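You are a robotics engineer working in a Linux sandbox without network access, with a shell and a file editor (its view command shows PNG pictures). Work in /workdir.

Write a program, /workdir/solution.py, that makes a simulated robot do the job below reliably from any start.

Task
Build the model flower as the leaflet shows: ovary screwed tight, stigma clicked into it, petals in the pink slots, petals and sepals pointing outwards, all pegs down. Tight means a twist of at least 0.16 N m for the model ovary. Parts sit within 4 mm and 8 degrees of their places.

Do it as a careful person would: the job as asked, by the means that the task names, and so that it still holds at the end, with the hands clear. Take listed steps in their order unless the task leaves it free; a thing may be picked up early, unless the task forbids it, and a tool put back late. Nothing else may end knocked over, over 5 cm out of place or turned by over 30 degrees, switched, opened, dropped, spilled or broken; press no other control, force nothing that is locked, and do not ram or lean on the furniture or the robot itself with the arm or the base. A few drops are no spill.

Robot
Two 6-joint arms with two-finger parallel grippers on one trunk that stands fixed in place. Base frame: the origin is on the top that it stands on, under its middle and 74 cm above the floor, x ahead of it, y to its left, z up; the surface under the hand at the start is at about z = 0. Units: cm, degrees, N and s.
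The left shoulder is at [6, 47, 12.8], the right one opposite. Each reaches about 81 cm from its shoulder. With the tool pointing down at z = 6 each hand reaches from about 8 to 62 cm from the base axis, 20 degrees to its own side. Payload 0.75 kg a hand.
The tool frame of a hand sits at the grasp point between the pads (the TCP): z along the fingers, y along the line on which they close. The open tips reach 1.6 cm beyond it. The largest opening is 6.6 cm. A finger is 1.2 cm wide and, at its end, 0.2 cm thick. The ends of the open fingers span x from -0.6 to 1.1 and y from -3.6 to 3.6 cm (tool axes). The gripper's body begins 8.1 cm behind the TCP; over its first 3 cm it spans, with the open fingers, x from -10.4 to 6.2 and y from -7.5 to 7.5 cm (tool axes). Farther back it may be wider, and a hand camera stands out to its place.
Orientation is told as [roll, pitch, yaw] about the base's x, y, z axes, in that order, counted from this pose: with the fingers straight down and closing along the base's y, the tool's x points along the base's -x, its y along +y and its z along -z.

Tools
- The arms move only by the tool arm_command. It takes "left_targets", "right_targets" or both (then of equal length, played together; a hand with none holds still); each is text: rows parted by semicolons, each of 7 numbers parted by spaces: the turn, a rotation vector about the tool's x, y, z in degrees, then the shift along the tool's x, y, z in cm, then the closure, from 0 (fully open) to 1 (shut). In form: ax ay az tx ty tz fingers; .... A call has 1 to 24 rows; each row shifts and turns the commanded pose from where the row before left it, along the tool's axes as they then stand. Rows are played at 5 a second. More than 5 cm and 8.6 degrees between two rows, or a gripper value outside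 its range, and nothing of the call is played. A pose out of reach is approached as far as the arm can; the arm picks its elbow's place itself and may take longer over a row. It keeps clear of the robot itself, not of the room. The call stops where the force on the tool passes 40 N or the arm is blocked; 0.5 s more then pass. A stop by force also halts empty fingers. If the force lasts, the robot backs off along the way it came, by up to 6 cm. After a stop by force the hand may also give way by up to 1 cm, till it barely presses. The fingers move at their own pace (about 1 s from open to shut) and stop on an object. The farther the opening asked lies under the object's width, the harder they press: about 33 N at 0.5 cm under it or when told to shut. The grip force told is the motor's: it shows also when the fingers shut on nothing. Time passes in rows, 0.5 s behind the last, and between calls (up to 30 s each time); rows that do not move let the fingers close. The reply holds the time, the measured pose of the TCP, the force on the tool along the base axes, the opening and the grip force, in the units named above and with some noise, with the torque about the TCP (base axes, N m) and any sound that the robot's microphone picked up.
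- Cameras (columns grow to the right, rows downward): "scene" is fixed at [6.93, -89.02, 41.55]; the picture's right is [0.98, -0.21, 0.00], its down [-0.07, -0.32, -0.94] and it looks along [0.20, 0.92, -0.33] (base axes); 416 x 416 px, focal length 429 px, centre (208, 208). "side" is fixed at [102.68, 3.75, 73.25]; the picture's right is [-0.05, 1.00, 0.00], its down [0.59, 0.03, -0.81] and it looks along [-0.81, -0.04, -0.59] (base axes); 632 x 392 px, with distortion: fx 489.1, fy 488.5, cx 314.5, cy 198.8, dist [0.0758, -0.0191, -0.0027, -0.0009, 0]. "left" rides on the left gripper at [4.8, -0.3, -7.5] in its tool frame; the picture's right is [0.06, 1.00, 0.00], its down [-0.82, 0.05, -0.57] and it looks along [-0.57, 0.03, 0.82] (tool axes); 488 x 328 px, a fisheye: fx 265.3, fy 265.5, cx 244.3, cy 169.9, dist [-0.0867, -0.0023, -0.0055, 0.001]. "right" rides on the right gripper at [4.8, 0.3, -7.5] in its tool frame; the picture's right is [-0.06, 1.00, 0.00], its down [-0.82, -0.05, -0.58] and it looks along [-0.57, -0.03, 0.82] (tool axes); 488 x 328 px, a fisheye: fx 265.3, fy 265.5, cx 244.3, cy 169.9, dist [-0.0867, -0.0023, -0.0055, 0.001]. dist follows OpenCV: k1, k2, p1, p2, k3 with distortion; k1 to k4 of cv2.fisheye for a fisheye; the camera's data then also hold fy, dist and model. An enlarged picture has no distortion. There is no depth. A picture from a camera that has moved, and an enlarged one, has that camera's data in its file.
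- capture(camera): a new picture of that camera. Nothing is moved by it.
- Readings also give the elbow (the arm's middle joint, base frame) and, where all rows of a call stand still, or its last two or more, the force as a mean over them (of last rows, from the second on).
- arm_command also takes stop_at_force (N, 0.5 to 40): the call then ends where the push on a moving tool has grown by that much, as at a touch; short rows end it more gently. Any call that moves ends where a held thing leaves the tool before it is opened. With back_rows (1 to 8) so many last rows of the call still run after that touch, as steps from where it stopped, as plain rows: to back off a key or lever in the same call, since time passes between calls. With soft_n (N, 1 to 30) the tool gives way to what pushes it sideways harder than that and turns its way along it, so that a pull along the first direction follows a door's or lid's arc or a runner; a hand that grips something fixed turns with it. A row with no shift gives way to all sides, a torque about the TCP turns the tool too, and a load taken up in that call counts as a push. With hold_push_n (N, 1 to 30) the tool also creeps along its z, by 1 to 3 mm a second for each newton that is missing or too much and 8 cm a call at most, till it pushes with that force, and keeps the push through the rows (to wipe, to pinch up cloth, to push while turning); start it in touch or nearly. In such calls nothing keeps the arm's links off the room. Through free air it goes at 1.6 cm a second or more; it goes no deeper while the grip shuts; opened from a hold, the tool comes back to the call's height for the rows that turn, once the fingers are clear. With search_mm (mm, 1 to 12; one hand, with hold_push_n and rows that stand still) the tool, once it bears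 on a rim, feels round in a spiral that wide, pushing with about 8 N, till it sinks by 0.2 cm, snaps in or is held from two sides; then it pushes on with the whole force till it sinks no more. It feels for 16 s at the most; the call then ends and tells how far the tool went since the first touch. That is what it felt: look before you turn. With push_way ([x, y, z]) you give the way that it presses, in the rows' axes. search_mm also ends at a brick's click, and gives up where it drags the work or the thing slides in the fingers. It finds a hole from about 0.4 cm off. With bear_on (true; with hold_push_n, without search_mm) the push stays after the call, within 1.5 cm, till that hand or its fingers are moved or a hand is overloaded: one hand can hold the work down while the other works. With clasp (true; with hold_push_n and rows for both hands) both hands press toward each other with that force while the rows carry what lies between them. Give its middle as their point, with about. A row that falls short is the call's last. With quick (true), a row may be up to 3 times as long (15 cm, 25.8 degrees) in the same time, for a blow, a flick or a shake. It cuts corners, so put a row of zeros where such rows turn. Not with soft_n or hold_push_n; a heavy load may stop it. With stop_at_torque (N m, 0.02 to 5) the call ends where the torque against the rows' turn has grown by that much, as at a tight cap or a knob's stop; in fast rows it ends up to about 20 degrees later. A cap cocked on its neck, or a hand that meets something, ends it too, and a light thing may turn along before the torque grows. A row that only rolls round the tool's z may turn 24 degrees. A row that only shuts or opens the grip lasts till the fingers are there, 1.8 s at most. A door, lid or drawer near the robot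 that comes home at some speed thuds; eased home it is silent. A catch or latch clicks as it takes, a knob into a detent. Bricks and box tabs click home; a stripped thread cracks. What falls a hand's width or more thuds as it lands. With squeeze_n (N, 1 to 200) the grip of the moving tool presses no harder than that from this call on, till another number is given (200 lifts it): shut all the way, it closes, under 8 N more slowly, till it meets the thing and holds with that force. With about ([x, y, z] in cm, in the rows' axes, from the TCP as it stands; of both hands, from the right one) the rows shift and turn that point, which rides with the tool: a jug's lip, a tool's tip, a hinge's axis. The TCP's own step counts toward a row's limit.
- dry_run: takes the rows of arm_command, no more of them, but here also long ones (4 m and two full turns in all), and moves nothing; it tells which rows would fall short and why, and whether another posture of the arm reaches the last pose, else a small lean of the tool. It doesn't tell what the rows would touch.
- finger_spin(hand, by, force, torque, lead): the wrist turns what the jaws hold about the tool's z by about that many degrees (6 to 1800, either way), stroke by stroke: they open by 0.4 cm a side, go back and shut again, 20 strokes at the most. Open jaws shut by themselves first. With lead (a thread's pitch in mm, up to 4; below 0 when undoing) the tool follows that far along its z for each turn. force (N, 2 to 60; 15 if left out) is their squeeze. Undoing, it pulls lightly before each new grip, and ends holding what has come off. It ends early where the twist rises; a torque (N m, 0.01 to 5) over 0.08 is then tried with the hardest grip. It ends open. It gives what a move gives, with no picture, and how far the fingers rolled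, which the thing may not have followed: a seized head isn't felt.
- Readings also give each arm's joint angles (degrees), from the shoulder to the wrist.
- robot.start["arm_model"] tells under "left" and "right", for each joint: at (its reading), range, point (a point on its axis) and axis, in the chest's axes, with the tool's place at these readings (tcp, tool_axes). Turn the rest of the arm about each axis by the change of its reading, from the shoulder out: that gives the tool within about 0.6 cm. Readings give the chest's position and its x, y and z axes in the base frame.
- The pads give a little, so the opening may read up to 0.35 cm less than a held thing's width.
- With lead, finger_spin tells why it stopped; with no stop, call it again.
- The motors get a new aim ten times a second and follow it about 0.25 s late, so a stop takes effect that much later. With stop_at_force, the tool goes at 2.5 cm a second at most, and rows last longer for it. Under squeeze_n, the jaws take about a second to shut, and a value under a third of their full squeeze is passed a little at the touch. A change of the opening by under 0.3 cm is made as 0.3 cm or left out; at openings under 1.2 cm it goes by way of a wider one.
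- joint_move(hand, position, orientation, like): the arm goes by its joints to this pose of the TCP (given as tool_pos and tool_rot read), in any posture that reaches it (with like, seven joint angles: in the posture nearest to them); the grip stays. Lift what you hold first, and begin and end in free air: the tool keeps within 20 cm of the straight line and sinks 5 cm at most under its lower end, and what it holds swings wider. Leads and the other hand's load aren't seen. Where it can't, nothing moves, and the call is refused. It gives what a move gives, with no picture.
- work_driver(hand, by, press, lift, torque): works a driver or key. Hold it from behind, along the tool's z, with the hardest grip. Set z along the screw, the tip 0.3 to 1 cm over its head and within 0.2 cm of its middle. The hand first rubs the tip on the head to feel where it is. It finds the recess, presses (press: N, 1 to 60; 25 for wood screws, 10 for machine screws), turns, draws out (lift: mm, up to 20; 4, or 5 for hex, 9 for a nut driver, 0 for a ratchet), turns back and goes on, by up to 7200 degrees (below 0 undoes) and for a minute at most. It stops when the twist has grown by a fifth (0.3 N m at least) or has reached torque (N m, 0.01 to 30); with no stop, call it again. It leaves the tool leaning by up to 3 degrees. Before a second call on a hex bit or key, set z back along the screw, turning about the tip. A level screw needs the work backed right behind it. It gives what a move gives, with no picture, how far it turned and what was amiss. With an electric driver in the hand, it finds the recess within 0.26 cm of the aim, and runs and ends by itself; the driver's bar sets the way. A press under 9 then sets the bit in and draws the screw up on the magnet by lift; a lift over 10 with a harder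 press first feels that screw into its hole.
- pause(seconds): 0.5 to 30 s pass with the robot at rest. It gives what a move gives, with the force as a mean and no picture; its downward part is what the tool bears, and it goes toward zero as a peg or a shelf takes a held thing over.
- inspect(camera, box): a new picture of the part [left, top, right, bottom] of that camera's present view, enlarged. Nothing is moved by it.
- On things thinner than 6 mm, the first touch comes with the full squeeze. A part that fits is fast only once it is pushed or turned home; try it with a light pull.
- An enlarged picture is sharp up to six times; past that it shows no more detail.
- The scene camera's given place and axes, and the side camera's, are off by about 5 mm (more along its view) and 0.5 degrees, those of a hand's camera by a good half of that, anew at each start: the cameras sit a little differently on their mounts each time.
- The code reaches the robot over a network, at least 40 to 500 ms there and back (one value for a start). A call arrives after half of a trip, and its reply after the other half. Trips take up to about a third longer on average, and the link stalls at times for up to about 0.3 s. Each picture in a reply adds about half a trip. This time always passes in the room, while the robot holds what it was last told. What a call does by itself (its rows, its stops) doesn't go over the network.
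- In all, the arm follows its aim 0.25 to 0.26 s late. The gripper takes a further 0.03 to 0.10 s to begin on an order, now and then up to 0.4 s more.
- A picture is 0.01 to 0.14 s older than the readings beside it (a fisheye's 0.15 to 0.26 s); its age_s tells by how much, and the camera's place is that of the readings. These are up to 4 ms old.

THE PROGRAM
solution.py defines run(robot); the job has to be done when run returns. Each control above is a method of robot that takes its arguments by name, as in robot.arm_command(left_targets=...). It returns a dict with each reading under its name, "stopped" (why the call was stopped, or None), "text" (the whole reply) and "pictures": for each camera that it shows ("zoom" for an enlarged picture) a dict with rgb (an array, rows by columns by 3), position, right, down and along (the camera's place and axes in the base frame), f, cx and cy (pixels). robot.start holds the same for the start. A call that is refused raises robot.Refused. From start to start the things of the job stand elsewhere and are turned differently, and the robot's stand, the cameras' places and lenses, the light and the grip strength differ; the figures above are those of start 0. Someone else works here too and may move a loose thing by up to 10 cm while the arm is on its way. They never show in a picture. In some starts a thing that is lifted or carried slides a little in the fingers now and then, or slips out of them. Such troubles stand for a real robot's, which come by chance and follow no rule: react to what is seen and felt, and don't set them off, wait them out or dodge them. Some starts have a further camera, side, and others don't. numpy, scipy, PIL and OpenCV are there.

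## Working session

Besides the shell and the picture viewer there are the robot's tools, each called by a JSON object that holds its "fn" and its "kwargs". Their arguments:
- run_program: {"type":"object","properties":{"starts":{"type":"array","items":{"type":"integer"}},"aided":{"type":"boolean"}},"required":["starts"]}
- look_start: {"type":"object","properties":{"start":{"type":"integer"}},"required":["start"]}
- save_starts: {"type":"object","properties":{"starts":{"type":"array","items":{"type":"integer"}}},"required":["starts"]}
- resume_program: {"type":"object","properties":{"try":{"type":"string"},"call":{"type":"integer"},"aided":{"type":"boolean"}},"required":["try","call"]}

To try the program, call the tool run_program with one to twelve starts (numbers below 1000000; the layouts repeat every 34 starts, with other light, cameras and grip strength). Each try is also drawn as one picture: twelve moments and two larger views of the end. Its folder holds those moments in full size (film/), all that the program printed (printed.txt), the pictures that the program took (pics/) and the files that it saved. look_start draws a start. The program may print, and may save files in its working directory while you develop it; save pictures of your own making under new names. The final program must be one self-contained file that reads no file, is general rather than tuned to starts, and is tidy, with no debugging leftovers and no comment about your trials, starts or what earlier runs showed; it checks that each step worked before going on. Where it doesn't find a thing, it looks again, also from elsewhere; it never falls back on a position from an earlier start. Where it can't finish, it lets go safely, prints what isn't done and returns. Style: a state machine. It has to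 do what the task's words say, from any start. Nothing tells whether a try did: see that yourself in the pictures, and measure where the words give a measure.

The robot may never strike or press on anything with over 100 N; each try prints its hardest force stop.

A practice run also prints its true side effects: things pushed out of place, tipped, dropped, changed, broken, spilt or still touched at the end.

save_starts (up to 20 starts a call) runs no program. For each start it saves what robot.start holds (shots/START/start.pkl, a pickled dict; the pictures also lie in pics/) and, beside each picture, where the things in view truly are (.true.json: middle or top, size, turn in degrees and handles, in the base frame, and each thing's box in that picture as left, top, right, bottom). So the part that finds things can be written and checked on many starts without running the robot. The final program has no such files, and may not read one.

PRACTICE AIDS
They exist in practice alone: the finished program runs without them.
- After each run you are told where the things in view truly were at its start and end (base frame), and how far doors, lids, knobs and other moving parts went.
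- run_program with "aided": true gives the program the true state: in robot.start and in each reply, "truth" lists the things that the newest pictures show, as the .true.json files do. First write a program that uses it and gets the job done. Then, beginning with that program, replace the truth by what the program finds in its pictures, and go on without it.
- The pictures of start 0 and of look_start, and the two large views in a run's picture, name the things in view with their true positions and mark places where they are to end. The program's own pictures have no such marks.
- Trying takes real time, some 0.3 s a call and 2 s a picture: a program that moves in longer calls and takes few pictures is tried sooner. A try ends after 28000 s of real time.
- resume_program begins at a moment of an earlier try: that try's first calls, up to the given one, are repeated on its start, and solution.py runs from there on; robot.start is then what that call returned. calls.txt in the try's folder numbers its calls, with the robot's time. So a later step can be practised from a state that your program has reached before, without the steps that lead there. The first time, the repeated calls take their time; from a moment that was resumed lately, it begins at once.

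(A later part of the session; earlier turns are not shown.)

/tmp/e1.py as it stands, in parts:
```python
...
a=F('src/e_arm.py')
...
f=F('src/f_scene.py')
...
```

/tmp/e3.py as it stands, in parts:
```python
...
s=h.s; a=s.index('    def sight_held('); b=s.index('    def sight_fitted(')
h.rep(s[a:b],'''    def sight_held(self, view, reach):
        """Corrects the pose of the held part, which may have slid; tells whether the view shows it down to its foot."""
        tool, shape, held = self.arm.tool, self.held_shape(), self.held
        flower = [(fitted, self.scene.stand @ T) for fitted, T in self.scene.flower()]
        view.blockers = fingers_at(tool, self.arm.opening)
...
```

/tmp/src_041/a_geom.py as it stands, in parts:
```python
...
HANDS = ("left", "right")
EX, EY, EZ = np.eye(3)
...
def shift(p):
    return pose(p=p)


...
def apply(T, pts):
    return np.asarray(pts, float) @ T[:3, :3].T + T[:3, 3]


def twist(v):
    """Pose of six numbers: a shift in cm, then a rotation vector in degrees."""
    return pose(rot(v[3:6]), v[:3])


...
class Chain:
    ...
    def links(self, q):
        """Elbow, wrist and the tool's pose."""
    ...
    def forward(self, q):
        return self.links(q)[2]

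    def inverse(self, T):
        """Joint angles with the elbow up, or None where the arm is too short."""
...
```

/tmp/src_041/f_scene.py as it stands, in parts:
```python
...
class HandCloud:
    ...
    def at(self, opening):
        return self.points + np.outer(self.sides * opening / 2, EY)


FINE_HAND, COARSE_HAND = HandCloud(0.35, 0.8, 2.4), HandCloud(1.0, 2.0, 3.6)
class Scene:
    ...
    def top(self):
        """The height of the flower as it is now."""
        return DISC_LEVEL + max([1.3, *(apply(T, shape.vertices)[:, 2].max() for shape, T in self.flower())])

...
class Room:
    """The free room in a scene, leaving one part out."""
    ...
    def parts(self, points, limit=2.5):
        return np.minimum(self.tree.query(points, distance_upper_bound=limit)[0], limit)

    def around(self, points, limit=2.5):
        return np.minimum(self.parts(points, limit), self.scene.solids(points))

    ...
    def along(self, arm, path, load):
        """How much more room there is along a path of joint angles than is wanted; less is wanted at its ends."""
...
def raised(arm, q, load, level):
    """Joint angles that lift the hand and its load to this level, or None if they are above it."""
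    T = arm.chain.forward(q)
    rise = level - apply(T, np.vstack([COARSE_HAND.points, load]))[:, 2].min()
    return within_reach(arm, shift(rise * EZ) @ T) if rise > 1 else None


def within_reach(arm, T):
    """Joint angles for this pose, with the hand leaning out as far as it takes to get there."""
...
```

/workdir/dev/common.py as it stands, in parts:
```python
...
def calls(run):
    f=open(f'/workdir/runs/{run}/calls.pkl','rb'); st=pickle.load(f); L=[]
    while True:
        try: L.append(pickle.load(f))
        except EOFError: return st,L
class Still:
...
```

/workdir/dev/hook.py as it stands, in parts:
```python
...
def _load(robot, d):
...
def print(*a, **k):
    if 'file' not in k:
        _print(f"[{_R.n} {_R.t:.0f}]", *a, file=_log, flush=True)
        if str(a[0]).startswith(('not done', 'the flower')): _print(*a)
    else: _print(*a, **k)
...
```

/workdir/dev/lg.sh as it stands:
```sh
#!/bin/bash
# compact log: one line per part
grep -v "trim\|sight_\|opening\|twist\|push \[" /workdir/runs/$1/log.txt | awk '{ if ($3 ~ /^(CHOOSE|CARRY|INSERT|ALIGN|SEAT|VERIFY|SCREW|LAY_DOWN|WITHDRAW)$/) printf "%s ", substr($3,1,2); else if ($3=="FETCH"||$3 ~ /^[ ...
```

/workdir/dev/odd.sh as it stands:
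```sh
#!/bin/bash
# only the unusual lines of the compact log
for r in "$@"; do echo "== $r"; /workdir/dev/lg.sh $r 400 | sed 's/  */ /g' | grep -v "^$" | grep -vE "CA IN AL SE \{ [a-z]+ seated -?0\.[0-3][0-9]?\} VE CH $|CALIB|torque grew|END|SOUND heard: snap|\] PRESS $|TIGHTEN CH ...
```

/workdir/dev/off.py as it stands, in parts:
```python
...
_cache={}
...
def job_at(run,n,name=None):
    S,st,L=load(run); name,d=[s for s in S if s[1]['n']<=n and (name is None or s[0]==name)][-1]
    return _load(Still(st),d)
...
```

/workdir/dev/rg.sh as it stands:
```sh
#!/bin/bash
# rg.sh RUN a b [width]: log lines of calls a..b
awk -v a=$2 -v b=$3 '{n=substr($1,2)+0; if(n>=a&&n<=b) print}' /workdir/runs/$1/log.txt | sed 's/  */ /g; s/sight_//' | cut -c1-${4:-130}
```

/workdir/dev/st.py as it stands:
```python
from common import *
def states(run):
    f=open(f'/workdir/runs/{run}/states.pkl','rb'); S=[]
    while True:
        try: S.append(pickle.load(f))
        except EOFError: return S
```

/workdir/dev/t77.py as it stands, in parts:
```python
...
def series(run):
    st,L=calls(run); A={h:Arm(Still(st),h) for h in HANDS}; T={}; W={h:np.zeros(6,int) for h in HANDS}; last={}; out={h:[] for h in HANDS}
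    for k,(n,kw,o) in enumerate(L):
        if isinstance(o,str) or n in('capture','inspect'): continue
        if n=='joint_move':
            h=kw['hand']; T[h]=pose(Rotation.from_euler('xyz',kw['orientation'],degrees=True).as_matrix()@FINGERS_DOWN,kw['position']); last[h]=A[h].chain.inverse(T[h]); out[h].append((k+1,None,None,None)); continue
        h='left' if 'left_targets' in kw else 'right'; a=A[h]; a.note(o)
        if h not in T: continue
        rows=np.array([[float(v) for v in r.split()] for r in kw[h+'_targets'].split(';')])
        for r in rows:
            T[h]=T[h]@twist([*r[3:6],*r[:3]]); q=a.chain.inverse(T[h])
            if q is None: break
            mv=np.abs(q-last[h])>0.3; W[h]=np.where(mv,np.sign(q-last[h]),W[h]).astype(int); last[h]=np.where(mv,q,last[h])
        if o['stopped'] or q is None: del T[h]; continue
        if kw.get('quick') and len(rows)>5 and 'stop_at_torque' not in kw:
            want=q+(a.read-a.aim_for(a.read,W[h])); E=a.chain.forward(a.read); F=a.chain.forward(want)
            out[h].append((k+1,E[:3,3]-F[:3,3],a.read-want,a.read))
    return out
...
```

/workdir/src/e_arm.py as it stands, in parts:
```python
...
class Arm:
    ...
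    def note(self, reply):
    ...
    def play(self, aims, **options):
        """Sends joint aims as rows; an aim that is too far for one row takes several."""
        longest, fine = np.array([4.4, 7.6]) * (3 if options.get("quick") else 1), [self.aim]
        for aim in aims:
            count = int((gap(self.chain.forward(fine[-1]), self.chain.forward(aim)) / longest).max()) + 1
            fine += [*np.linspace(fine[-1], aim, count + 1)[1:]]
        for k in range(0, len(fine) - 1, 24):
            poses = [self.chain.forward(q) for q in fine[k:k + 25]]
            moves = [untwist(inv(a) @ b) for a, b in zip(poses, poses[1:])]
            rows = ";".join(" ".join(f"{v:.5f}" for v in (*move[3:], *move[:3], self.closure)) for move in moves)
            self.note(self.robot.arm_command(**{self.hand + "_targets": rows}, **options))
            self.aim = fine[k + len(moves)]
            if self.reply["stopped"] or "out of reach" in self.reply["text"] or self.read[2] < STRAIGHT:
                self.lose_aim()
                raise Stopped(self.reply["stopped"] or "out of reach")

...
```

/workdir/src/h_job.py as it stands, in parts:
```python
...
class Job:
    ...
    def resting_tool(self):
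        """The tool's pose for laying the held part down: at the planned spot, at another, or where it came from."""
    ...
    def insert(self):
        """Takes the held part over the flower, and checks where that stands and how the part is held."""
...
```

```bash
cd /workdir; cat src/a_geom.py | sed -n 1,200p; grep -n "HAND_BOXES\|^FINGER\|^TIP" -A6 src/c_parts.py | head -60
```

```text
"""Builds the model flower in the leaflet's order: ovary, sepals, petals, stigma, stamens.

The hands' cameras do all the finding: models of the stand and the parts are fitted to the edges in their pictures.
Views of the stand's disc also calibrate the arms. A planner chooses hand, grasp and seat for each part, and lays a
part down for a new grasp where no single one will do. The class Job, at the end, is the state machine.
Units are cm, degrees and N; a pose is a 4 x 4 matrix.
"""
import collections
import itertools
import math

import cv2
import numpy as np
from scipy.optimize import least_squares, linear_sum_assignment
from scipy.spatial import cKDTree
from scipy.spatial.transform import Rotation

HANDS = ("left", "right")
EX, EY, EZ = np.eye(3)
FINGERS_DOWN = np.diag([-1.0, 1.0, -1.0])


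# ---------------------------------------------------------------- geometry

def unit(v):
    v = np.asarray(v, float)
    return v / (np.linalg.norm(v, axis=-1, keepdims=True) + 1e-12)


def rot(vec):
    """Rotation matrix of a rotation vector in degrees."""
    return cv2.Rodrigues(np.radians(np.asarray(vec, float)))[0]


def rotvec(R):
    return Rotation.from_matrix(R).as_rotvec(degrees=True)


def pose(R=np.eye(3), p=(0, 0, 0)):
    T = np.eye(4)
    T[:3, :3], T[:3, 3] = R, p
    return T


def shift(p):
    return pose(p=p)


def turn(vec):
    return pose(rot(vec))


def inv(T):
    return pose(T[:3, :3].T, -T[:3, :3].T @ T[:3, 3])


def apply(T, pts):
    return np.asarray(pts, float) @ T[:3, :3].T + T[:3, 3]


def twist(v):
    """Pose of six numbers: a shift in cm, then a rotation vector in degrees."""
    return pose(rot(v[3:6]), v[:3])


def untwist(T):
    return np.concatenate([T[:3, 3], rotvec(T[:3, :3])])


def gap(A, B):
    """Distance and angle between two poses."""
    cos = (np.trace(A[:3, :3].T @ B[:3, :3]) - 1) / 2
    return np.linalg.norm(A[:3, 3] - B[:3, 3]), math.degrees(math.acos(min(1, max(-1, cos))))


def grid(*axes):
    return np.stack(np.meshgrid(*axes, indexing="ij"), -1)


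def blend(A, B, t):
    return pose(A[:3, :3] @ rot(t * rotvec(A[:3, :3].T @ B[:3, :3])), (1 - t) * A[:3, 3] + t * B[:3, 3])


def angle_between(a, b):
    return math.degrees(math.acos(min(1, max(-1, float(unit(a) @ unit(b))))))


def frame(z, x, p=(0, 0, 0)):
    """Pose with this z axis and with its x axis as near to x as can be."""
    z = unit(z)
    x = unit(np.asarray(x, float) - z * (z @ x))
    return pose(np.column_stack([x, np.cross(z, x), z]), p)


def heading(deg):
    return np.array([math.cos(math.radians(deg)), math.sin(math.radians(deg)), 0.0])


def azimuth(v):
    return math.degrees(math.atan2(v[1], v[0]))


def rot_y(deg):
    c, s = math.cos(math.radians(deg)), math.sin(math.radians(deg))
    return np.array([[c, 0, s], [0, 1, 0], [-s, 0, c]])


def rot_z(deg):
    c, s = math.cos(math.radians(deg)), math.sin(math.radians(deg))
    return np.array([[c, -s, 0], [s, c, 0], [0, 0, 1]])


# ---------------------------------------------------------------- kinematics

class Chain:
    """Closed-form kinematics of one arm; joints: waist, shoulder, elbow, roll, pitch, spin."""

    def __init__(self, hand, start):
        model = start["arm_model"][hand]
        points = np.array(model["point"]) + start["chest position"]
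        self.sign = 1 if hand == "right" else -1
        self.shoulder = points[1]
        self.upper = np.linalg.norm(points[3] - points[1])
        self.fore = np.linalg.norm(points[5] - points[3])
        self.tool = np.linalg.norm(np.array(model["tcp"]) - model["point"][5])
        rise = (points[3] - points[1]) @ rot_z(self.sign * model["at"][0])
        self.kink = math.degrees(math.atan2(rise[0], rise[2])) - model["at"][1]
        self.limits = np.delete(np.array(model["range"]), 2, axis=0)

    def links(self, q):
        """Elbow, wrist and the tool's pose."""
        waist = rot_z(self.sign * q[0])
        elbow = self.shoulder + self.upper * (waist @ rot_y(q[1] + self.kink))[:, 2]
        fore = waist @ rot_y(q[1] + q[2])
        wrist = elbow + self.fore * fore[:, 2]
        R = fore @ rot_z(self.sign * q[3]) @ rot_y(q[4]) @ rot_z(self.sign * q[5])
        return elbow, wrist, pose(R, wrist + self.tool * R[:, 2])

    def forward(self, q):
        return self.links(q)[2]

    def inverse(self, T):
        """Joint angles with the elbow up, or None where the arm is too short."""
        d = T[:3, 3] - self.tool * T[:3, 2] - self.shoulder
        length = np.linalg.norm(d)
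        cos = (length ** 2 - self.upper ** 2 - self.fore ** 2) / (2 * self.upper * self.fore)
        if abs(cos) >= 1:
            return None
        bend = math.acos(cos)
        lean = math.acos(d[2] / length) - math.atan2(self.fore * math.sin(bend), self.upper + self.fore * cos)
        waist, shoulder, elbow = azimuth(d), math.degrees(lean) - self.kink, math.degrees(bend) + self.kink
        W = (rot_z(waist) @ rot_y(shoulder + elbow)).T @ T[:3, :3]
        pitch = math.degrees(math.acos(min(1, max(-1, W[2, 2]))))
        roll = math.degrees(math.atan2(W[1, 2], W[0, 2]))
        spin = math.degrees(math.atan2(W[2, 1], -W[2, 0]))
        return np.array([self.sign * waist, shoulder, elbow, self.sign * roll, pitch, self.sign * spin])
44:FINGER = np.array([(-8.1, -2.5, 2.9, 0.8, 2.6), (-7.0, -2.5, 2.9, 0.8, 2.6), (-5.6, -2.66, 2.9, 0.79, 2.6),
45-                   (-4.2, -2.36, 1.97, 0.61, 2.64), (-1.5, -1.33, 1.42, 0.31, 1.51), (1.6, -0.15, 0.85, 0, 0.13)])
46:FINGERS = {side: Shape([([[(x1, side * yi, z), (x0, side * yi, z), (x0, side * yo, z), (x1, side * yo, z)]
47-                          for z, x0, x1, yi, yo in FINGER[1:]], "dark")]) for side in (1, -1)}
48:TIP = np.array([0.35, 0, 1.6])
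49-# Boxes round the rail, the camera, the housing and the wrist: least x, most x, half y, least z, most z.
50:HAND_BOXES = np.array([(-2.8, 2.9, 7.5, -11.2, -8.1), (2.5, 6.4, 1.5, -11, -7.0), (-11.5, -2.5, 3.7, -15.5, -8.1),
51-                       (-3.8, 3.8, 4.0, -25, -11)])
52-
53-
54-def fingers_at(tool, opening):
55-    return [(shape, tool @ shift([0, side * opening / 2, 0])) for side, shape in FINGERS.items()]
```

```bash
cd /workdir; cat > dev/t80.py <<'E'
import sys; sys.path.insert(0,'/workdir/dev')
from off import *
np.set_printoptions(precision=2,suppress=True,linewidth=200)
run='042_start241'
j=job_at(run,495,'lay_down')
arm=j.arm; sc=j.scene
print('stand',sc.stand[:3,3],'top',sc.top(),'offs',arm.offsets)
print('spot',j.plan.spot)
tool=j.resting_tool(); print('tool',tool)
goal=within_reach(arm,shift(3*EZ)@tool); print('goal',goal,'now',arm.joints)
load=apply(j.held,j.plan.part.kind.coarse)
room=Room(sc)
for level in (0,12,17,22,26,30,35):
    ends=[raised(arm,q,load,level) for q in (arm.joints,goal)]
    path=[q for q in ends if q is not None]+[goal]
    print(level,round(room.along(arm,[arm.joints,*path],load),2),[None if q is None else (q.round(0),arm.chain.forward(q)[:3,3].round(1)) for q in ends])
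print([ (p.round(1) if p.ndim==1 else p[:3,3].round(1)) for p in arm.chain.links(goal)])
S,st,L=load_ =_cache[run] if False else __import__('off').load(run)
print(L[495][2]['text'])
print(L[499][2]['text'][:600])
print(L[530][2]['text'][:600])
print(L[645][2]['text'][:900])
print(L[674][2]['text'][:900])
E
python3 dev/t80.py; cat dev/t21.py
```

```text
stand [31.5   6.13 11.16] top 20.47 offs [-0.92 -0.24 -0.28  3.41 -3.96  1.53]
spot [[-0.03 -0.32 -0.95 19.49]
 [-0.01  0.95 -0.32 17.15]
 [ 1.    0.   -0.03  0.84]
 [ 0.    0.    0.    1.  ]]
tool [[-0.69 -0.32  0.65 12.53]
 [-0.23  0.95  0.22 14.88]
 [-0.68  0.   -0.73  1.87]
 [ 0.    0.    0.    1.  ]]
goal [ 96.33  56.47  43.09 -43.82  74.63  87.88] now [ 15.6   29.51  81.69  33.44 104.78  43.29]
0 -6.21 [None, None]
12 -3.99 [(array([ 16.,  25.,  72.,  37., 116.,  52.]), array([ 39.1, -26.7,  20.6])), (array([ 96.,  55.,  28., -42.,  87.,  77.]), array([12.5, 14.9, 13.8]))]
17 -2.96 [(array([ 15.,  18.,  70.,  38., 115.,  49.]), array([ 39.1, -26.7,  25.6])), (array([ 97.,  50.,  29., -43.,  85.,  78.]), array([12.5, 14.9, 18.8]))]
22 -3.25 [(array([ 14.,  15.,  64.,  41., 116.,  49.]), array([ 39.1, -26.7,  30.6])), (array([ 97.,  48.,  26., -45.,  85.,  78.]), array([12.5, 14.9, 23.8]))]
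26 -5.16 [(array([ 13.,  12.,  61.,  43., 114.,  47.]), array([ 39.1, -26.7,  34.6])), (array([ 97.,  42.,  31., -47.,  80.,  84.]), array([12.5, 14.9, 27.8]))]
30 -5.41 [(array([ 11.,   6.,  62.,  46., 108.,  40.]), array([ 39.1, -26.7,  38.6])), (array([ 98.,  37.,  37., -52.,  73.,  91.]), array([12.5, 14.9, 31.8]))]
35 -5.38 [(array([ 11.,  13.,  41.,  50., 117.,  51.]), array([ 39.1, -26.7,  43.6])), (array([ 98.,  31.,  45., -61.,  64., 106.]), array([12.5, 14.9, 36.8]))]
[array([  2.9, -18.9,  24.4]), array([-0.4, 10.5, 19.4]), array([12.5, 14.9,  4.9])]
t: 733.3
left_tool_pos: [22.94, 43.72, 26.97]
left_tool_rot: [-0.8, 2.1, 1.0]
left_wrist_force: [1.0, 0.6, 0.2]
left_torque: [0.0, 0.01, 0.03]
left_gripper_width: 2.68
left_finger_force: 0.1
left_joint angles: [9.5, -33.4, 0.0, 112.2, 1.2, 103.1, 10.7]
left_elbow: [-5.4, 48.91, 41.1]
right_tool_pos: [12.41, 13.35, 18.06]
right_tool_rot: [0.5, -46.5, 16.3]
right_wrist_force: [1.5, -8.5, -1.1]
right_torque: [-0.04, 0.08, -0.01]
right_gripper_width: 1.16
right_finger_force: 27.9
right_joint angles: [97.6, 50.7, 0.0, 30.5, -45.6, 89.4, 77.5]
right_elbow: [2.51, -20.29, 27.2]
right hand out of reach, approached as far as the arm can: row 11 (row 11: the arm would meet the robot's body; short by 0.5 cm and 1.0 degrees)
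right joints allow a turn about the tool's z of: [90.0, -250.0]
chest position: [-0.01, -0.01, 12.82]
chest axes: [[1.0, 0.0, 0.0], [0.0, 1.0, 0.0], [0.0, 0.0, 1.0]]
heard: thud
t: 737.6
left_tool_pos: [22.94, 43.72, 26.97]
left_tool_rot: [-0.8, 2.1, 1.0]
left_wrist_force: [0.1, 0.5, -0.4]
left_torque: [-0.02, 0.03, -0.01]
left_gripper_width: 2.68
left_finger_force: 0.1
left_joint angles: [9.5, -33.4, 0.0, 112.2, 1.2, 103.1, 10.7]
left_elbow: [-5.4, 48.91, 41.1]
right_tool_pos: [12.15, 13.71, 17.19]
right_tool_rot: [2.1, -45.3, 15.7]
right_wrist_force: [-0.7, 2.2, 2.0]
right_torque: [-0.07, 0.0, -0.07]
right_gripper_width: 1.16
right_finger_force: 28.3
right_joint angles: [97.4, 50.3, 0.0, 32.3, -44.3, 87.4, 78.9]
right_elbow: [2.52, -20.3, 27.41]
right hand out of re
t: 785.0
left_tool_pos: [15.23, 34.8, 6.72]
left_tool_rot: [-31.7, -1.6, -153.4]
left_wrist_force: [1.0, 0.5, 1.3]
left_torque: [0.04, 0.01, -0.1]
left_gripper_width: 3.78
left_finger_force: 0.1
left_joint angles: [56.1, -5.6, 0.0, 136.2, -2.5, 81.0, -96.7]
left_elbow: [7.67, 44.51, 43.19]
left hand out of reach, approached as far as the arm can: row 7 (row 7: the arm would meet the robot's body; short by 0.6 cm and 0.0 degrees)
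right_tool_pos: [22.55, -45.11, 27.04]
right_tool_rot: [-4.0, 4.1, 1.1]
right_wrist_force: [0.8, 0.5, -0.1]
right_torque: [0.0, -0.01, 0.0]
right_gripper_width: 6.6
ri
t: 972.4
left_tool_pos: [16.0, 34.49, 11.43]
left_tool_rot: [-32.8, -14.7, -155.9]
left_wrist_force: [-0.5, 1.6, -0.5]
left_torque: [-0.07, -0.01, 0.0]
left_gripper_width: 3.8
left_finger_force: 0.1
left_joint angles: [48.4, -7.5, 0.0, 129.0, 2.3, 94.0, -112.4]
left_elbow: [7.29, 45.5, 43.29]
right_tool_pos: [22.48, -45.14, 27.08]
right_tool_rot: [-4.0, 4.1, 0.9]
right_wrist_force: [-0.3, 0.2, 0.1]
right_torque: [0.03, 0.04, -0.03]
right_gripper_width: 6.6
right_finger_force: 0.1
right_joint angles: [10.4, -32.9, 0.0, 111.9, -3.4, 105.7, 8.5]
right_elbow: [-5.1, -49.01, 41.2]
left joints allow a turn about the tool's z of: [60.0, -280.0]
chest position: [-0.01, -0.01, 12.82]
chest axes: [[1.0, 0.0, 0.0], [0.0, 1.0, 0.0], [0.0, 0.0, 1.0]]
stops so far: 1, the hardest at 44 N
stopped in row 17 (left hand): the force on the tool passed its limit at 44 N (the readings are from after the stop
t: 1020.7
left_tool_pos: [14.82, 22.78, 12.61]
left_tool_rot: [1.0, -41.1, -164.3]
left_wrist_force: [-2.4, 1.5, 1.1]
left_torque: [-0.06, -0.09, 0.05]
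left_gripper_width: 4.48
left_finger_force: 0.0
left_joint angles: [43.6, -4.1, 0.0, 125.2, 35.3, 83.4, -132.4]
left_elbow: [8.7, 44.42, 43.19]
right_tool_pos: [22.48, -45.14, 27.08]
right_tool_rot: [-4.0, 4.1, 0.9]
right_wrist_force: [0.3, -0.9, -0.3]
right_torque: [0.02, -0.02, 0.0]
right_gripper_width: 6.6
right_finger_force: 0.1
right_joint angles: [10.4, -32.9, 0.0, 111.9, -3.4, 105.7, 8.5]
right_elbow: [-5.1, -49.01, 41.2]
left joints allow a turn about the tool's z of: [40.0, -300.0]
chest position: [-0.01, -0.01, 12.82]
chest axes: [[1.0, 0.0, 0.0], [0.0, 1.0, 0.0], [0.0, 0.0, 1.0]]
stops so far: 2, the hardest at 47 N
stopped in row 11 (left hand): the force on the tool passed its limit at 47 N (the readings are from after the st
from common import *
np.set_printoptions(precision=2)
B_,free=pickle.load(open('dev/selfcol.pkl','rb')); S=np.array([6,-47.])
HC=HandCloud(.35,.6,.8); H=HC.at(6.6)
def cyl(P,R,Z,c): a=np.hypot(*(P[:,:2]-c).T)-R; b=P[:,2]-Z; return np.hypot(np.maximum(a,0),np.maximum(b,0))+np.minimum(np.maximum(a,b),0)
Ts=[T for t,T in B_ if not t]; PP=[apply(T,H) for T in Ts]; PP2=[(P[P[:,2]<14],np.flatnonzero(P[:,2]<14)) for P in PP]
keep=[i for i,(P,_) in enumerate(PP2) if len(P)]
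def d(x): return np.array([cyl(PP2[i][0],x[0],x[1],S+x[2:4]).min() for i in keep])
r=least_squares(d,[11,7,0,0],loss='soft_l1',f_scale=.3,diff_step=.01,x_scale=1); print(r.x,np.percentile(r.fun,[1,5,25,50,75,95,99]))
x=r.x; rows=[]
for i in keep:
    P,ix=PP2[i]; e=cyl(P,x[0],x[1],S+x[2:4]); k=e.argmin(); rows.append([e[k],*H[ix[k]],P[k,2],azimuth(P[k,:2]-S)])
rows=np.array(rows)
for name,m in [('finger tip',rows[:,3]>-2),('finger',(rows[:,3]<=-2)&(rows[:,3]>-6.9)),('rail',(rows[:,3]<=-8)&(np.abs(rows[:,2])>4.1)),('camera',(rows[:,1]>3.9)),('housing',rows[:,1]<-3.9),('wrist',(rows[:,3]<-11.3)&(abs(rows[:,1])<3.9))]:
    if m.any(): print(name,m.sum(),np.percentile(rows[m,0],[0,5,25,50,75,95,100]))
for a in range(-20,130,15):
    m=(rows[:,5]>=a)&(rows[:,5]<a+15)&(rows[:,3]>-8)
    if m.sum()>3: print('az',a,m.sum(),np.percentile(rows[m,0],[5,50,95]))
for z in range(0,10):
    m=(rows[:,4]>=z)&(rows[:,4]<z+1)&(rows[:,3]>-8)
    if m.sum()>3: print('z',z,m.sum(),np.percentile(rows[m,0],[5,50,95]))
Ts=[T for t,T in B_ if t]; PP=[apply(T,H) for T in Ts]
r=least_squares(lambda x:np.array([cyl(P,x[0],x[1],x[2:4]).min() for P in PP]),[5.5,4,0,0],loss='soft_l1',f_scale=.3,diff_step=.01); print('trunk',r.x,np.percentile(r.fun,[1,5,25,50,75,95,99]))
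```

```bash
cd /workdir; cat dev/st.py; cat dev/hook.py | head -150; cat dev/t19.py
```

```text
from common import *
def states(run):
    f=open(f'/workdir/runs/{run}/states.pkl','rb'); S=[]
    while True:
        try: S.append(pickle.load(f))
        except EOFError: return S


# ---- development hook (not part of the final program)
import glob, pickle as _pickle, time as _time, base64 as _b64, traceback as _tb
np.set_printoptions(precision=2, suppress=True, linewidth=170)
_log = open('log.txt', 'w')
def L(*a):
    print(f"[{_R.n} {_R.t:.0f}]", *[round(float(x), 2) if isinstance(x, (float, np.floating)) else x for x in a], file=_log, flush=True)
EXPOSE = {}
def _expose(o, camera=None):
    for name, p in o.get('pictures', {}).items():
        g = EXPOSE.get(camera if name == 'zoom' else name)
        if g:
            rng = np.random.default_rng(1); x = p['rgb'].astype(np.float32); soft = cv2.GaussianBlur(x, (0, 0), 1.0)
            x = np.minimum((cv2.medianBlur(p['rgb'], 3) * .5 + .5 * x) * g, 255) + rng.normal(0, 2 if g > 1 else 2.5, x.shape)
            p['rgb'] = np.clip(x, 0, 255).astype(np.uint8)
    return o
class Rec:
    def __init__(s, robot):
        global _R; _R = s
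        s._r = robot; s.start = _expose(robot.start); s.Refused = robot.Refused; s.truth = robot.start.get('truth')
        s._f = open('calls.pkl', 'wb'); _pickle.dump(robot.start, s._f); s.t = 0; s.n = 0; s.npic = 0
    def __getattr__(s, name):
        def call(**kw):
            s.n += 1
            try: o = _expose(getattr(s._r, name)(**kw), kw.get('camera'))
            except s.Refused as e:
                _pickle.dump((name, kw, str(e)), s._f); s._f.flush(); raise
            _pickle.dump((name, kw, o), s._f); s._f.flush(); s.t = o.get('t', s.t); s.truth = o.get('truth', s.truth)
            s.npic += name in ('capture', 'inspect')
            txt = o.get('text', '')
            for line in txt.splitlines():
                if 'sound' in line.lower() or 'heard' in line.lower(): L('SOUND', line)
            if o.get('stopped'): L('STOPPED', o['stopped'])
            return o
        return call
def _overlay(v, things, others=(), text=''):
    im = np.clip(v.image, 0, 255).astype(np.uint8)[..., ::-1].copy(); hid = v.triangles([*others, *v.blockers])
    for S, T in things:
        o = Outline(v, S, T, hid, 240, True)
        if len(o.spots) < 3: continue
        d, c = find_edges(v, o.spots, o.normals, o.tints, 2, o.outer)
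        for s, cc, ou in zip(o.spots, c, o.outer):
            cv2.circle(im, tuple(np.round(s * 4).astype(int).tolist()), 3, ((255, 255, 255) if cc > .08 else (0, 0, 255)) if ou else (255, 200, 0), -1, cv2.LINE_AA, 2)
    cv2.putText(im, text, (4, 16), 0, .5, (0, 255, 255)); return im
_last = {}
_Fit_init = Fit.__init__
def _fit_init(s, shapes, guess, views, reach, doubt=(1, 1, 1, 20, 20, 20), others=(), riders=(), *a, **k):
    _Fit_init(s, shapes, guess, views, reach, doubt, others, riders, *a, **k); _last['fits'] = _last.get('fits', [])[-40:] + [(s, guess, others, list(views[0].blockers) if views else [])]
Fit.__init__ = _fit_init
def _sight(name):
    f = getattr(Job, name)
    def g(s, *a, **k):
        _last['fits'] = []; o = f(s, *a, **k)
        if _last['fits']:
            fit, guess, others, blockers = max(_last['fits'], key=lambda x: x[0].trust(*(MARKS.tints if name == 'sight_stand' else x[0].shapes[0].tints[:1]))); v = fit.views[0]
            L('   ', name, *([a[0].kind.name, o] if name == 'sight_fitted' else [] if name == 'sight_part' else [o]), 'pic', _R.npic, f'q {fit.quality:.2f} t {fit.trust(*(MARKS.tints if name == "sight_stand" else fit.shapes[0].tints[:1])):.2f} seen {fit.seen:.2f} n{len(_last["fits"])}', untwist(inv(_last['fits'][0][1] @ fit.pivot) @ fit.pose @ fit.pivot))
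            keep = v.blockers; v.blockers = blockers
            cv2.imwrite(f'o{_R.npic:03d}_{name[6:]}{len(glob.glob("o%03d_%s*" % (_R.npic, name[6:]))) or ""}.jpg', _overlay(v, [(S, fit.pose) for S in fit.shapes], [*others, *((S, fit.pose @ T) for S, T in fit.riders)], f'{_R.npic} {name} {fit.quality:.2f}')); v.blockers = keep
        return o
    setattr(Job, name, g)
for _n in dir(Job):
    if _n.startswith('sight_'): _sight(_n)
_trim = Arm.trim
def _trim2(s, T, point, bounds, *a, **k):
    n = _R.n; e = s.miss(s.joints, T, point); o = _trim(s, T, point, bounds, *a, **k)
    L('    trim', _R.n - n, o, e, '->', s.miss(s.joints, T, point)); return o
Arm.trim = _trim2
def _gname(g): return f"{azimuth(g.tool[:3,1])-90:.0f}/{angle_between(g.tool[:3,2],-EZ):.0f}"
REGAIN = False
def _dump(job):
    K = lambda p: (p.kind.name, p.pose, [(f.arm.hand, p.kind.grasps.index(f.grasp)) for f in p.failures], p.moves)
    d = dict(arms={a.hand: {k: v for k, v in a.__dict__.items() if k not in ('robot', 'reply', 'lens')} for a in job.arms}, lens={a.hand: {k: (v if k != 'rgb' else v.shape) for k, v in a.lens.items()} for a in job.arms},
             scene=(job.scene.stand, job.scene.leaflet, job.scene.boards, [K(p) for p in job.scene.loose], [K(p) for p in job.scene.fitted]),
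             job={k: v for k, v in job.__dict__.items() if k not in ('robot', 'arms', 'scene', 'arm', 'parked', 'plan', 'visits', 'abandoned')}, arm=job.arm.hand, parked=[a.hand for a in job.parked], n=_R.n)
    for a in d['arms'].values(): a['chain'] = dict(a['chain'].__dict__)
    p = job.plan
    d['plan'] = p and (K(p.part), p.pick.arm.hand, p.part.kind.grasps.index(p.pick.grasp), p.pick.tool, None if p.seat is None else [s is p.seat for s in p.part.kind.seats].index(True), p.spot, p.place)
    return d
def _load(robot, d):
    job = Job.__new__(Job); job.robot = robot; job.arms = []; job.__dict__.update(tight=True, clicked=False, inspected=False, drags=[.09])
    for h in HANDS:
        a = Arm.__new__(Arm); a.heard = ''; a.reply = robot.start; a.__dict__.update(d['arms'][h]); c = Chain.__new__(Chain); c.__dict__.update(a.chain); a.chain = c
        if 'gains' not in d['arms'][h] or REGAIN: a.gains = Arm(robot, h).gains
        a.robot = robot; a.lens = dict(d['lens'][h]); a.lens['rgb'] = np.zeros(a.lens['rgb'], np.uint8); job.arms.append(a)
    def P(t): p = Part(KINDS[t[0]], t[1]); p.moves = t[3]; p.failures = [Move(0, A[h], p.kind.grasps[g]) for h, g in (t[2] or [])] if not isinstance(t[2], int) else []; return p
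    A = {a.hand: a for a in job.arms}; sc = job.scene = Scene(job.arms); sc.stand, sc.leaflet, sc.boards = d['scene'][:3]; sc.loose = [P(t) for t in d['scene'][3]]; sc.fitted = [P(t) for t in d['scene'][4]]
    job.__dict__.update(d['job']); job.arm = A[d['arm']]; job.parked = {A[h] for h in d['parked']}; job.visits = collections.Counter(); job.abandoned = set(); job.plan = None
    if d['plan']:
        t, h, g, tool, seat, spot = d['plan'][:6]; part = next((p for p in sc.loose + sc.fitted if p.kind.name == t[0] and np.allclose(p.pose, t[1])), None) or P(t)
        job.plan = Plan(0, part, Move(0, A[h], part.kind.grasps[g], tool), None if seat is None else part.kind.seats[seat], spot); job.plan.place = d['plan'][6] if len(d['plan']) > 6 else tool @ (np.eye(4) if job.held is None else job.held)
    return job
def STOP(job, state): return False
def drive(job, state):
    sf = open('states.pkl', 'wb')
    while state is not None and not STOP(job, state):
        name = state.__name__; _pickle.dump((name, _dump(job)), sf); sf.flush(); t0 = _time.process_time()
        L(name.upper(), *([job.plan.part.kind.name, job.plan.part.centre.round(1), job.plan.part.pose[2, :3].round(1), job.plan.pick.arm.hand, _gname(job.plan.pick.grasp), job.plan.cost, 'RELAY' if job.plan.seat is None else ''] if name == 'fetch' else []))
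        state = job.step(state)
        if name in ('inspect', 'finish'): L('  fitted', collections.Counter(p.kind.name for p in job.scene.fitted), 'loose', [(p.kind.name, p.centre.round(1)) for p in job.scene.loose])
        if _time.process_time() - t0 > 4: L('  cpu', _time.process_time() - t0)
        if name == 'calibrate': L('  cal', job.scene.stand is not None and untwist(job.scene.stand), *[a.offsets for a in job.arms])
        if name == 'survey': L('  missing', {k.name: job.scene.missing(k) for k in KINDS.values() if job.scene.missing(k)}, 'boards', len(job.scene.boards), 'leaflet', job.scene.leaflet is not None)
        if name == 'fetch': L('    opening', job.arm.opening)
    _pickle.dump((state and state.__name__, _dump(job)), sf); sf.flush(); L('END')
    return state
_print = print
def print(*a, **k):
    if 'file' not in k:
        _print(f"[{_R.n} {_R.t:.0f}]", *a, file=_log, flush=True)
        if str(a[0]).startswith(('not done', 'the flower')): _print(*a)
    else: _print(*a, **k)
RESUME = None
def run(robot):
    robot = Rec(robot)
    try:
        if RESUME is None: job = Job(robot); state = job.calibrate
        else:
            name, d = _pickle.loads(_b64.b64decode(RESUME)); job = _load(robot, d); state = getattr(job, name)
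        AFTER(job, drive(job, state))
    except Exception:
        L(_tb.format_exc()); raise
    finally: _print('t', _R.t, 'calls', _R.n, 'pics', _R.npic)
def AFTER(job, state): pass
from common import *
from multiprocessing import Pool
SC=pickle.load(open('dev/scenes2.pkl','rb'))
def gname(g): return f"{azimuth(g.tool[:3,1])-90:.0f}/{-math.degrees(math.atan2(np.cross(g.tool[:3,1],EZ)@g.tool[:3,2],-g.tool[2,2])):.0f}"
def make(k):
    P,L,boards,loose,st=SC[k]
    arms=[Arm(Still(st),h) for h in HANDS]; sc=Scene(arms); sc.stand,sc.leaflet,sc.boards=P,L,boards
    sc.loose=[Part(KINDS[n],sc.settled(KINDS[n],T)) for n,T in loose]; return sc
def dry(k):
    sc=make(k); t0=time.time(); out=f"{k} {[round(np.linalg.norm((sc.stand[:3,3]-a.chain.shoulder)[:2])) for a in sc.arms]}"
    for K in KINDS.values():
        line=[]
        if only and K.name not in only:
            for p,seat in zip([p for p in sc.loose if p.kind is K],K.seats): sc.loose.remove(p); sc.fitted.append(Part(K,seat))
            continue
        for it in range(14):
            if not any(p.kind is K for p in sc.loose): break
            pl=Planner(sc,K).choose()
            if pl is None:
                line.append('NONE'+str([(p.centre.round(0),p.pose[2,:3].round(1)) for p in sc.loose if p.kind is K]).replace('array',''))
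                for p,seat in zip([p for p in sc.loose if p.kind is K],sc.free_seats(K)): sc.loose.remove(p); sc.fitted.append(Part(K,seat))
                break
            if pl.cost>lim or pl.spot is not None: line.append(f"{pl.pick.arm.hand[0]}{gname(pl.pick.grasp)}:{pl.cost:.1f}{'' if pl.spot is None else 'R'}")
            if pl.spot is None: sc.loose.remove(pl.part); sc.fitted.append(Part(K,pl.seat))
            else: pl.part.pose=pl.spot
        if line: out+=' | '+K.name[:3]+' '+' '.join(line)
    return out+f' ({time.time()-t0:.0f}s)'
only=[a for a in sys.argv[1:] if a in KINDS]; lim=0 if len(only)==1 else 2.5
if __name__=='__main__':
    for o in Pool(2).imap(dry,[int(a) for a in sys.argv[1:] if a.isdigit()] or sorted(SC)): print(o,flush=True)
```

```bash
cd /workdir; dev/rg.sh 042_start241 700 780 200; dev/odd.sh 042_start244 | cut -c1-250
```

```text
[702 1060] CHOOSE
[702 1060] FETCH stamen [ 8. 22. 0.6] [ 1. -0. 0.] left 0/50 3.35 
[703 1061] STOPPED stopped in row 4 (left hand): the force on the tool passed its limit at 40 N (the readings are from after the stop); the commanded pose is now the measured one
[703 1061] interrupted: Stopped('stopped in row 4 (left hand): the force on the tool passed its limit at 40 N (the readings are from after the stop); the commanded pose is now the measured one')
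[703 1061] 
[703 1061] opening 4.48
[703 1061] RECOVER
[706 1065] CHOOSE
[706 1065] SURVEY
[728 1097] missing {'stamen': 1} boards 2 leaflet True
[728 1097] INSPECT
[731 1104] stand False pic 162 q 0.16 t 0.16 seen 0.28 n12 [ -9.34 2.48 -0.18 0.69 -0.53 -39.49]
[742 1123] stand False pic 168 q 0.27 t 0.27 seen 0.11 n13 [-2.48 11.75 0.05 0.47 0.23 -6.32]
[753 1144] stand False pic 174 q 0.17 t 0.17 seen 0.16 n13 [-1.53 10.38 -0.09 0.54 0.86 9.51]
[763 1166] interrupted: Stopped('the stand is not to be seen')
[763 1166] 
[763 1166] fitted Counter({'sepal': 5, 'petal': 5, 'stamen': 4, 'ovary': 1, 'stigma': 1}) loose []
[763 1166] cpu 24.72
[763 1166] RECOVER
[766 1172] CHOOSE
[766 1172] SURVEY
[776 1184] missing {} boards 2 leaflet True
[776 1184] CHOOSE
[776 1184] FETCH stamen [ 8.2 22. 0.6] [1. 0. 0.] left 0/50 3.82 
[777 1189] STOPPED stopped in row 9 (left hand): the force on the tool passed its limit at 48 N (the readings are from after the stop); the commanded pose is now the measured one
[777 1189] interrupted: Stopped('stopped in row 9 (left hand): the force on the tool passed its limit at 48 N (the readings are from after the stop); the commanded pose is now the measured one')
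[777 1189] 
[777 1189] opening 4.48
[777 1189] RECOVER
[780 1193] CHOOSE
[780 1193] FETCH stamen [ 8.2 22. 0.6] [1. 0. 0.] left 0/50 3.82 
== 042_start244
[30 45] SURVEY { cpu 19.8} { missing {} boards 2 leaflet True} CH 
[51 82] FETCH ovary [35.7 21.2 3.8] [ 1. -0. -0.] left 0/50 1.88 CA IN AL SE { ovary seated 1.34} WI IN AL SE { ovary seated 0.43} VE 
[80 132] INSPECT { fitted ({'ovary': 1}) loose [('petal', ([27. , 19.8, 2.8])), ('petal', ([39.1, 36.1, 2.7])), ('petal', ([27.6, 28.4, 2.8])), ('petal', ([26.4, 41.2, 1.4])), ('petal', ([38.5, 27.6, 2.8])), ('sepal', ([ 14.1, -35
[207 335] FETCH sepal [ 36.6 -48.5 1.2] [-0.2 0. -1. ] right -90/140 12.9 RELAY CA LA CH 
[221 362] FETCH sepal [41.6 5.5 1.5] [ 0.2 1. -0. ] left 90/50 4.73 CA IN AL SE { sepal seated 1.42} WI IN AL SE { sepal seated 1.38} WI IN AL SE { sepal seated 1.29} WI IN AL SE { sepal seated 1.36} WI IN AL SE { sepal seated 1.3
[284 444] GIVE_BACK LA CH 
[289 453] FETCH sepal [42.7 6. 0.9] [-0.3 0. 0.9] left 0/10 0.39 CH 
[291 456] FETCH sepal [ 23.8 -16.9 1.5] [ 0.3 -1. -0. ] right -90/90 11.87 RELAY CH 
[294 466] FETCH sepal [ 23.8 -16.8 1.5] [ 0.2 -1. 0. ] right -90/105 12.91 RELAY CA LA CH 
[333 522] FETCH sepal [42.2 4.2 1.5] [ 0.2 1. -0. ] left -90/120 24.01 RELAY CA LA CH 
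[347 547] FETCH sepal [ 8.6 13.3 1.5] [ 0.2 1. -0. ] left 90/40 8.02 CA IN AL SE { sepal seated 1.46} WI IN AL SE { sepal seated 1.49} WI IN AL SE { sepal seated 1.51} WI IN AL SE { sepal seated 1.5} WI IN AL SE { sepal seated 1.5
[410 630] GIVE_BACK LA CH 
[416 642] FETCH sepal [12. 7.8 1.2] [-0.3 -0.1 0.9] right 0/0 0.73 CH 
[538 808] FETCH petal [27.6 28.4 2.8] [-0. -0. 1.] left 0/0 0.04 CA IN AL SE { petal seated 0.41} VE CH 
[563 840] FETCH stigma [ 37.9 -30.6 3.7] [-0. 0. 1.] right 0/0 0.0 CA IN AL SE { stigma seated 0.46} VE CH 
[596 879] PRESS { push 4.9 [ 0.02 -0.06 7.5 ] 1.15} { push 4.0 [ 0.02 -0.07 7.49] 1.15} { push 2.2 [ 0.01 -0.08 7.48] 1.15} { push 7.1 [ 0.02 -0.06 7.47] 1.15} { push 9.4 [ 0.02 -0.06 7.46] 1.15} { push 10.3 [ 0.01 -0.07 7.45] 1.1
[721 1042] FETCH stamen [ 44.2 -25.2 4.8] [0. 0. 1.] right 0/0 0.0 CA IN AL SE { stamen seated 1.31} WI IN AL SE { stamen seated -0.02} VE CH 
[751 1083] INSPECT { fitted ({'sepal': 5, 'petal': 5, 'stamen': 5, 'ovary': 1, 'stigma': 1}) loose []} CH 
[762 1101] FINISH { the flower is built} { fitted ({'sepal': 5, 'petal': 5, 'stamen': 5, 'ovary': 1, 'stigma': 1}) loose []} 
```

```bash
cd /workdir; cat dev/common.py; cat dev/build.sh; cat > dev/t81.py <<'E'
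"""clearance of the hand body and the forearm along the paths that were really commanded"""
import sys,glob,os; sys.path.insert(0,'/workdir/dev')
from off import *
import off
from multiprocessing import Pool
np.set_printoptions(precision=1,suppress=True,linewidth=200)
def one(run):
    out=[]
    try: S=states(run); st,L=calls(run)
    except Exception as e: return [f'{run} {e!r}']
    last={h:st for h in HANDS}; cur=None
    for k,(n,kw,o) in enumerate(L):
        if not(isinstance(o,dict) and 'left_tool_pos' in o): continue
        if n=='arm_command':
            h='left' if 'left_targets' in kw else 'right'
            rows=np.array([[float(v) for v in r.split()] for r in kw[h+'_targets'].split(';')])
            if np.abs(rows[:,3:6]).sum()>8:
                name,d=[s for s in S if s[1]['n']<=k][-1]
                if name!='calibrate':
                    if cur is None or cur[0] is not d:
                        j=off._load(Still(st),d); cur=(d,j,Room(j.scene,j.plan.part if name=='fetch' else None))
                    _,j,room=cur; a=j.arms[HANDS.index(h)]; a.note(last[h]); T=a.chain.forward(a.read); qs=[a.read]
                    for r in rows:
                        T=T@twist(np.r_[r[3:6],r[:3]]); q=a.chain.inverse(T)
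                        if q is not None: qs+=[*np.linspace(qs[-1],q,4)[1:]]
                    qs=np.array(qs)+a.offsets
                    body=COARSE_HAND.at(a.opening); body=body[body[:,2]<-6]
                    P=np.array([apply(a.chain.forward(q),body) for q in qs]); r=room.around(P.reshape(-1,3),6).reshape(len(qs),-1)
                    F=np.array([np.linspace(*a.chain.links(q)[:2],12) for q in qs]); f=room.around(F.reshape(-1,3),8).reshape(len(qs),-1)
                    fp=room.parts(F.reshape(-1,3),8).reshape(len(qs),-1)
                    if r.min()<0.5: i=np.unravel_index(r.argmin(),r.shape); out.append(f'{run} {k+1} {name} {h} HAND {r.min():.1f} at {P[i]} pt {body[i[1]]} step {i[0]}/{len(qs)}')
                    if fp.min()<5: i=np.unravel_index(fp.argmin(),f.shape); out.append(f'{run} {k+1} {name} {h} FORE parts {fp.min():.1f} at {F[i]} {i[1]} step {i[0]}/{len(qs)} {o.get("heard")}')
                    pole=np.hypot(F[...,0],F[...,1]).min()
                    if pole<10: out.append(f'{run} {k+1} {name} {h} POLE {pole:.1f}', )
        last={h:o for h in HANDS}
    return out
if __name__=='__main__':
    runs=sorted(os.path.basename(r) for a in sys.argv[1:] for r in glob.glob(f'/workdir/runs/{a}*'))
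    for o in Pool(2).imap(one,runs):
        for l in o: print(l,flush=True)
E
time python3 dev/t81.py 039 040 041 042 | cut -c1-200 > /tmp/t81.txt; grep -c HAND /tmp/t81.txt; grep -v HAND /tmp/t81.txt | head -70
```

```text
import sys,os,pickle,glob,json,time
sys.path.insert(0,'/workdir/dev')
from mont import mont
for _f in sorted(glob.glob('/workdir/src/*.py')): exec(compile(open(_f).read(),_f,'exec'))
np.set_printoptions(precision=3,suppress=True,linewidth=170)
DOWN=np.diag([-1.,1,-1])
def campose(p): 
    U,_,V=np.linalg.svd(np.column_stack([p['right'],p['down'],p['along']])); return pose(U@V,p['position'])
def toolcam(st,h):
    m=st['arm_model'][h]; U,_,V=np.linalg.svd(np.array(m['tool_axes']).T)
    return inv(pose(U@V,np.array(m['tcp'])+st['chest position']))@campose(st['pictures'][h])
def save(name,rgb): cv2.imwrite('/workdir/view/'+name+'.png',np.ascontiguousarray(rgb[...,::-1]))
def calls(run):
    f=open(f'/workdir/runs/{run}/calls.pkl','rb'); st=pickle.load(f); L=[]
    while True:
        try: L.append(pickle.load(f))
        except EOFError: return st,L
class Still:
    def __init__(s,st): s.start=st
def shots(run):
    """yield (arm, call name, picture) with the arm at its state"""
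    st,L=calls(run); A={h:Arm(Still(st),h) for h in HANDS}
    for n,kw,o in L:
        if n in('capture','inspect'):
            p=list(o['pictures'].values())[0]; yield A[kw['camera']],n,(p if n=='inspect' else straightened(p)),st
        elif isinstance(o,dict) and 'left_tool_pos' in o:
            for a in A.values(): a.note(o)
def overlay(v,things,others=(),text='',crop=None):
    im=np.clip(v.image,0,255).astype(np.uint8)[...,::-1].copy(); hid=v.triangles([*others,*v.blockers]); P=[]
    for S,T in things:
        o=Outline(v,S,T,hid,240,True)
        if len(o.spots)<3: continue
        d,c=find_edges(v,o.spots,o.normals,o.tints,2,o.outer); P.append(o.spots)
        for s,cc,dd,ou in zip(o.spots,c,d,o.outer):
            cv2.circle(im,tuple(np.round(s*4).astype(int).tolist()),3,((255,255,255) if cc>.08 else (0,0,255)) if ou else (255,200,0),-1,cv2.LINE_AA,2)
    if crop and P:
        P=np.vstack(P); m=(P.min(0)+P.max(0))/2; r=int((P.max(0)-P.min(0)).max()/2*crop+8); im=cv2.getRectSubPix(im,(2*r,2*r),tuple(m.tolist())); im=cv2.resize(im,(320,320),interpolation=cv2.INTER_CUBIC)
    cv2.putText(im,text,(4,16),0,.5,(0,255,255)); return im
def survey(run):
    """calibrated wide views of a 012 run: dict hand->views, stand, start"""
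    P,C=pickle.load(open('/workdir/dev/cal.pkl','rb'))[run]; V={h:[] for h in HANDS}
    for k,(a,n,p,st) in enumerate(shots(run)):
        a.offsets,a.mount=C[a.hand]
        if n=='capture' and k: V[a.hand].append(a.view(p))
    return V,P,st
#!/bin/bash
# build.sh            -> final program;  build.sh dev/x.py -> with hook and snippet
cd /workdir
if [ -n "$1" ]; then cat src/*.py dev/hook.py "$@" > solution.py; else cat src/*.py | grep -v '# DEV$' > solution.py; fi
python3 -c "import ast;ast.parse(open('solution.py').read())" && wc -l solution.py
11
039_start136 72 fetch right POLE 8.9
039_start136 74 fetch right POLE 9.1
039_start142 196 lay_down right POLE 9.8
039_start142 221 seat right POLE 9.4
039_start142 223 fetch right POLE 9.3
039_start149 90 screw left POLE 8.2
039_start152 428 fetch right POLE 8.0
039_start160 86 screw left POLE 7.9
040_start174 74 insert left POLE 9.9
040_start182 82 screw left POLE 9.0
040_start185 67 fetch right POLE 2.2
040_start185 76 insert right POLE 4.9
040_start185 88 screw right POLE 8.5
040_start185 388 lay_down right POLE 9.1
040_start185 394 fetch right POLE 9.7
040_start185 403 insert left POLE 9.9
040_start185 419 inspect left POLE 8.0
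040_start201 78 insert left POLE 9.8
041_start185 66 fetch left POLE 9.6
041_start185 74 insert left POLE 9.5
041_start219 67 fetch right POLE 2.5
041_start219 78 insert right POLE 4.8
041_start220 394 fetch right POLE 7.9
041_start228 103 screw right POLE 7.4
041_start235 77 insert left POLE 8.7
042_start241 496 lay_down right POLE 0.7
042_start241 500 lay_down right POLE 0.5
042_start241 504 lay_down right POLE 0.7
042_start249 74 screw left POLE 9.6
real	0m20.159s
user	0m33.075s
sys	0m3.307s
```

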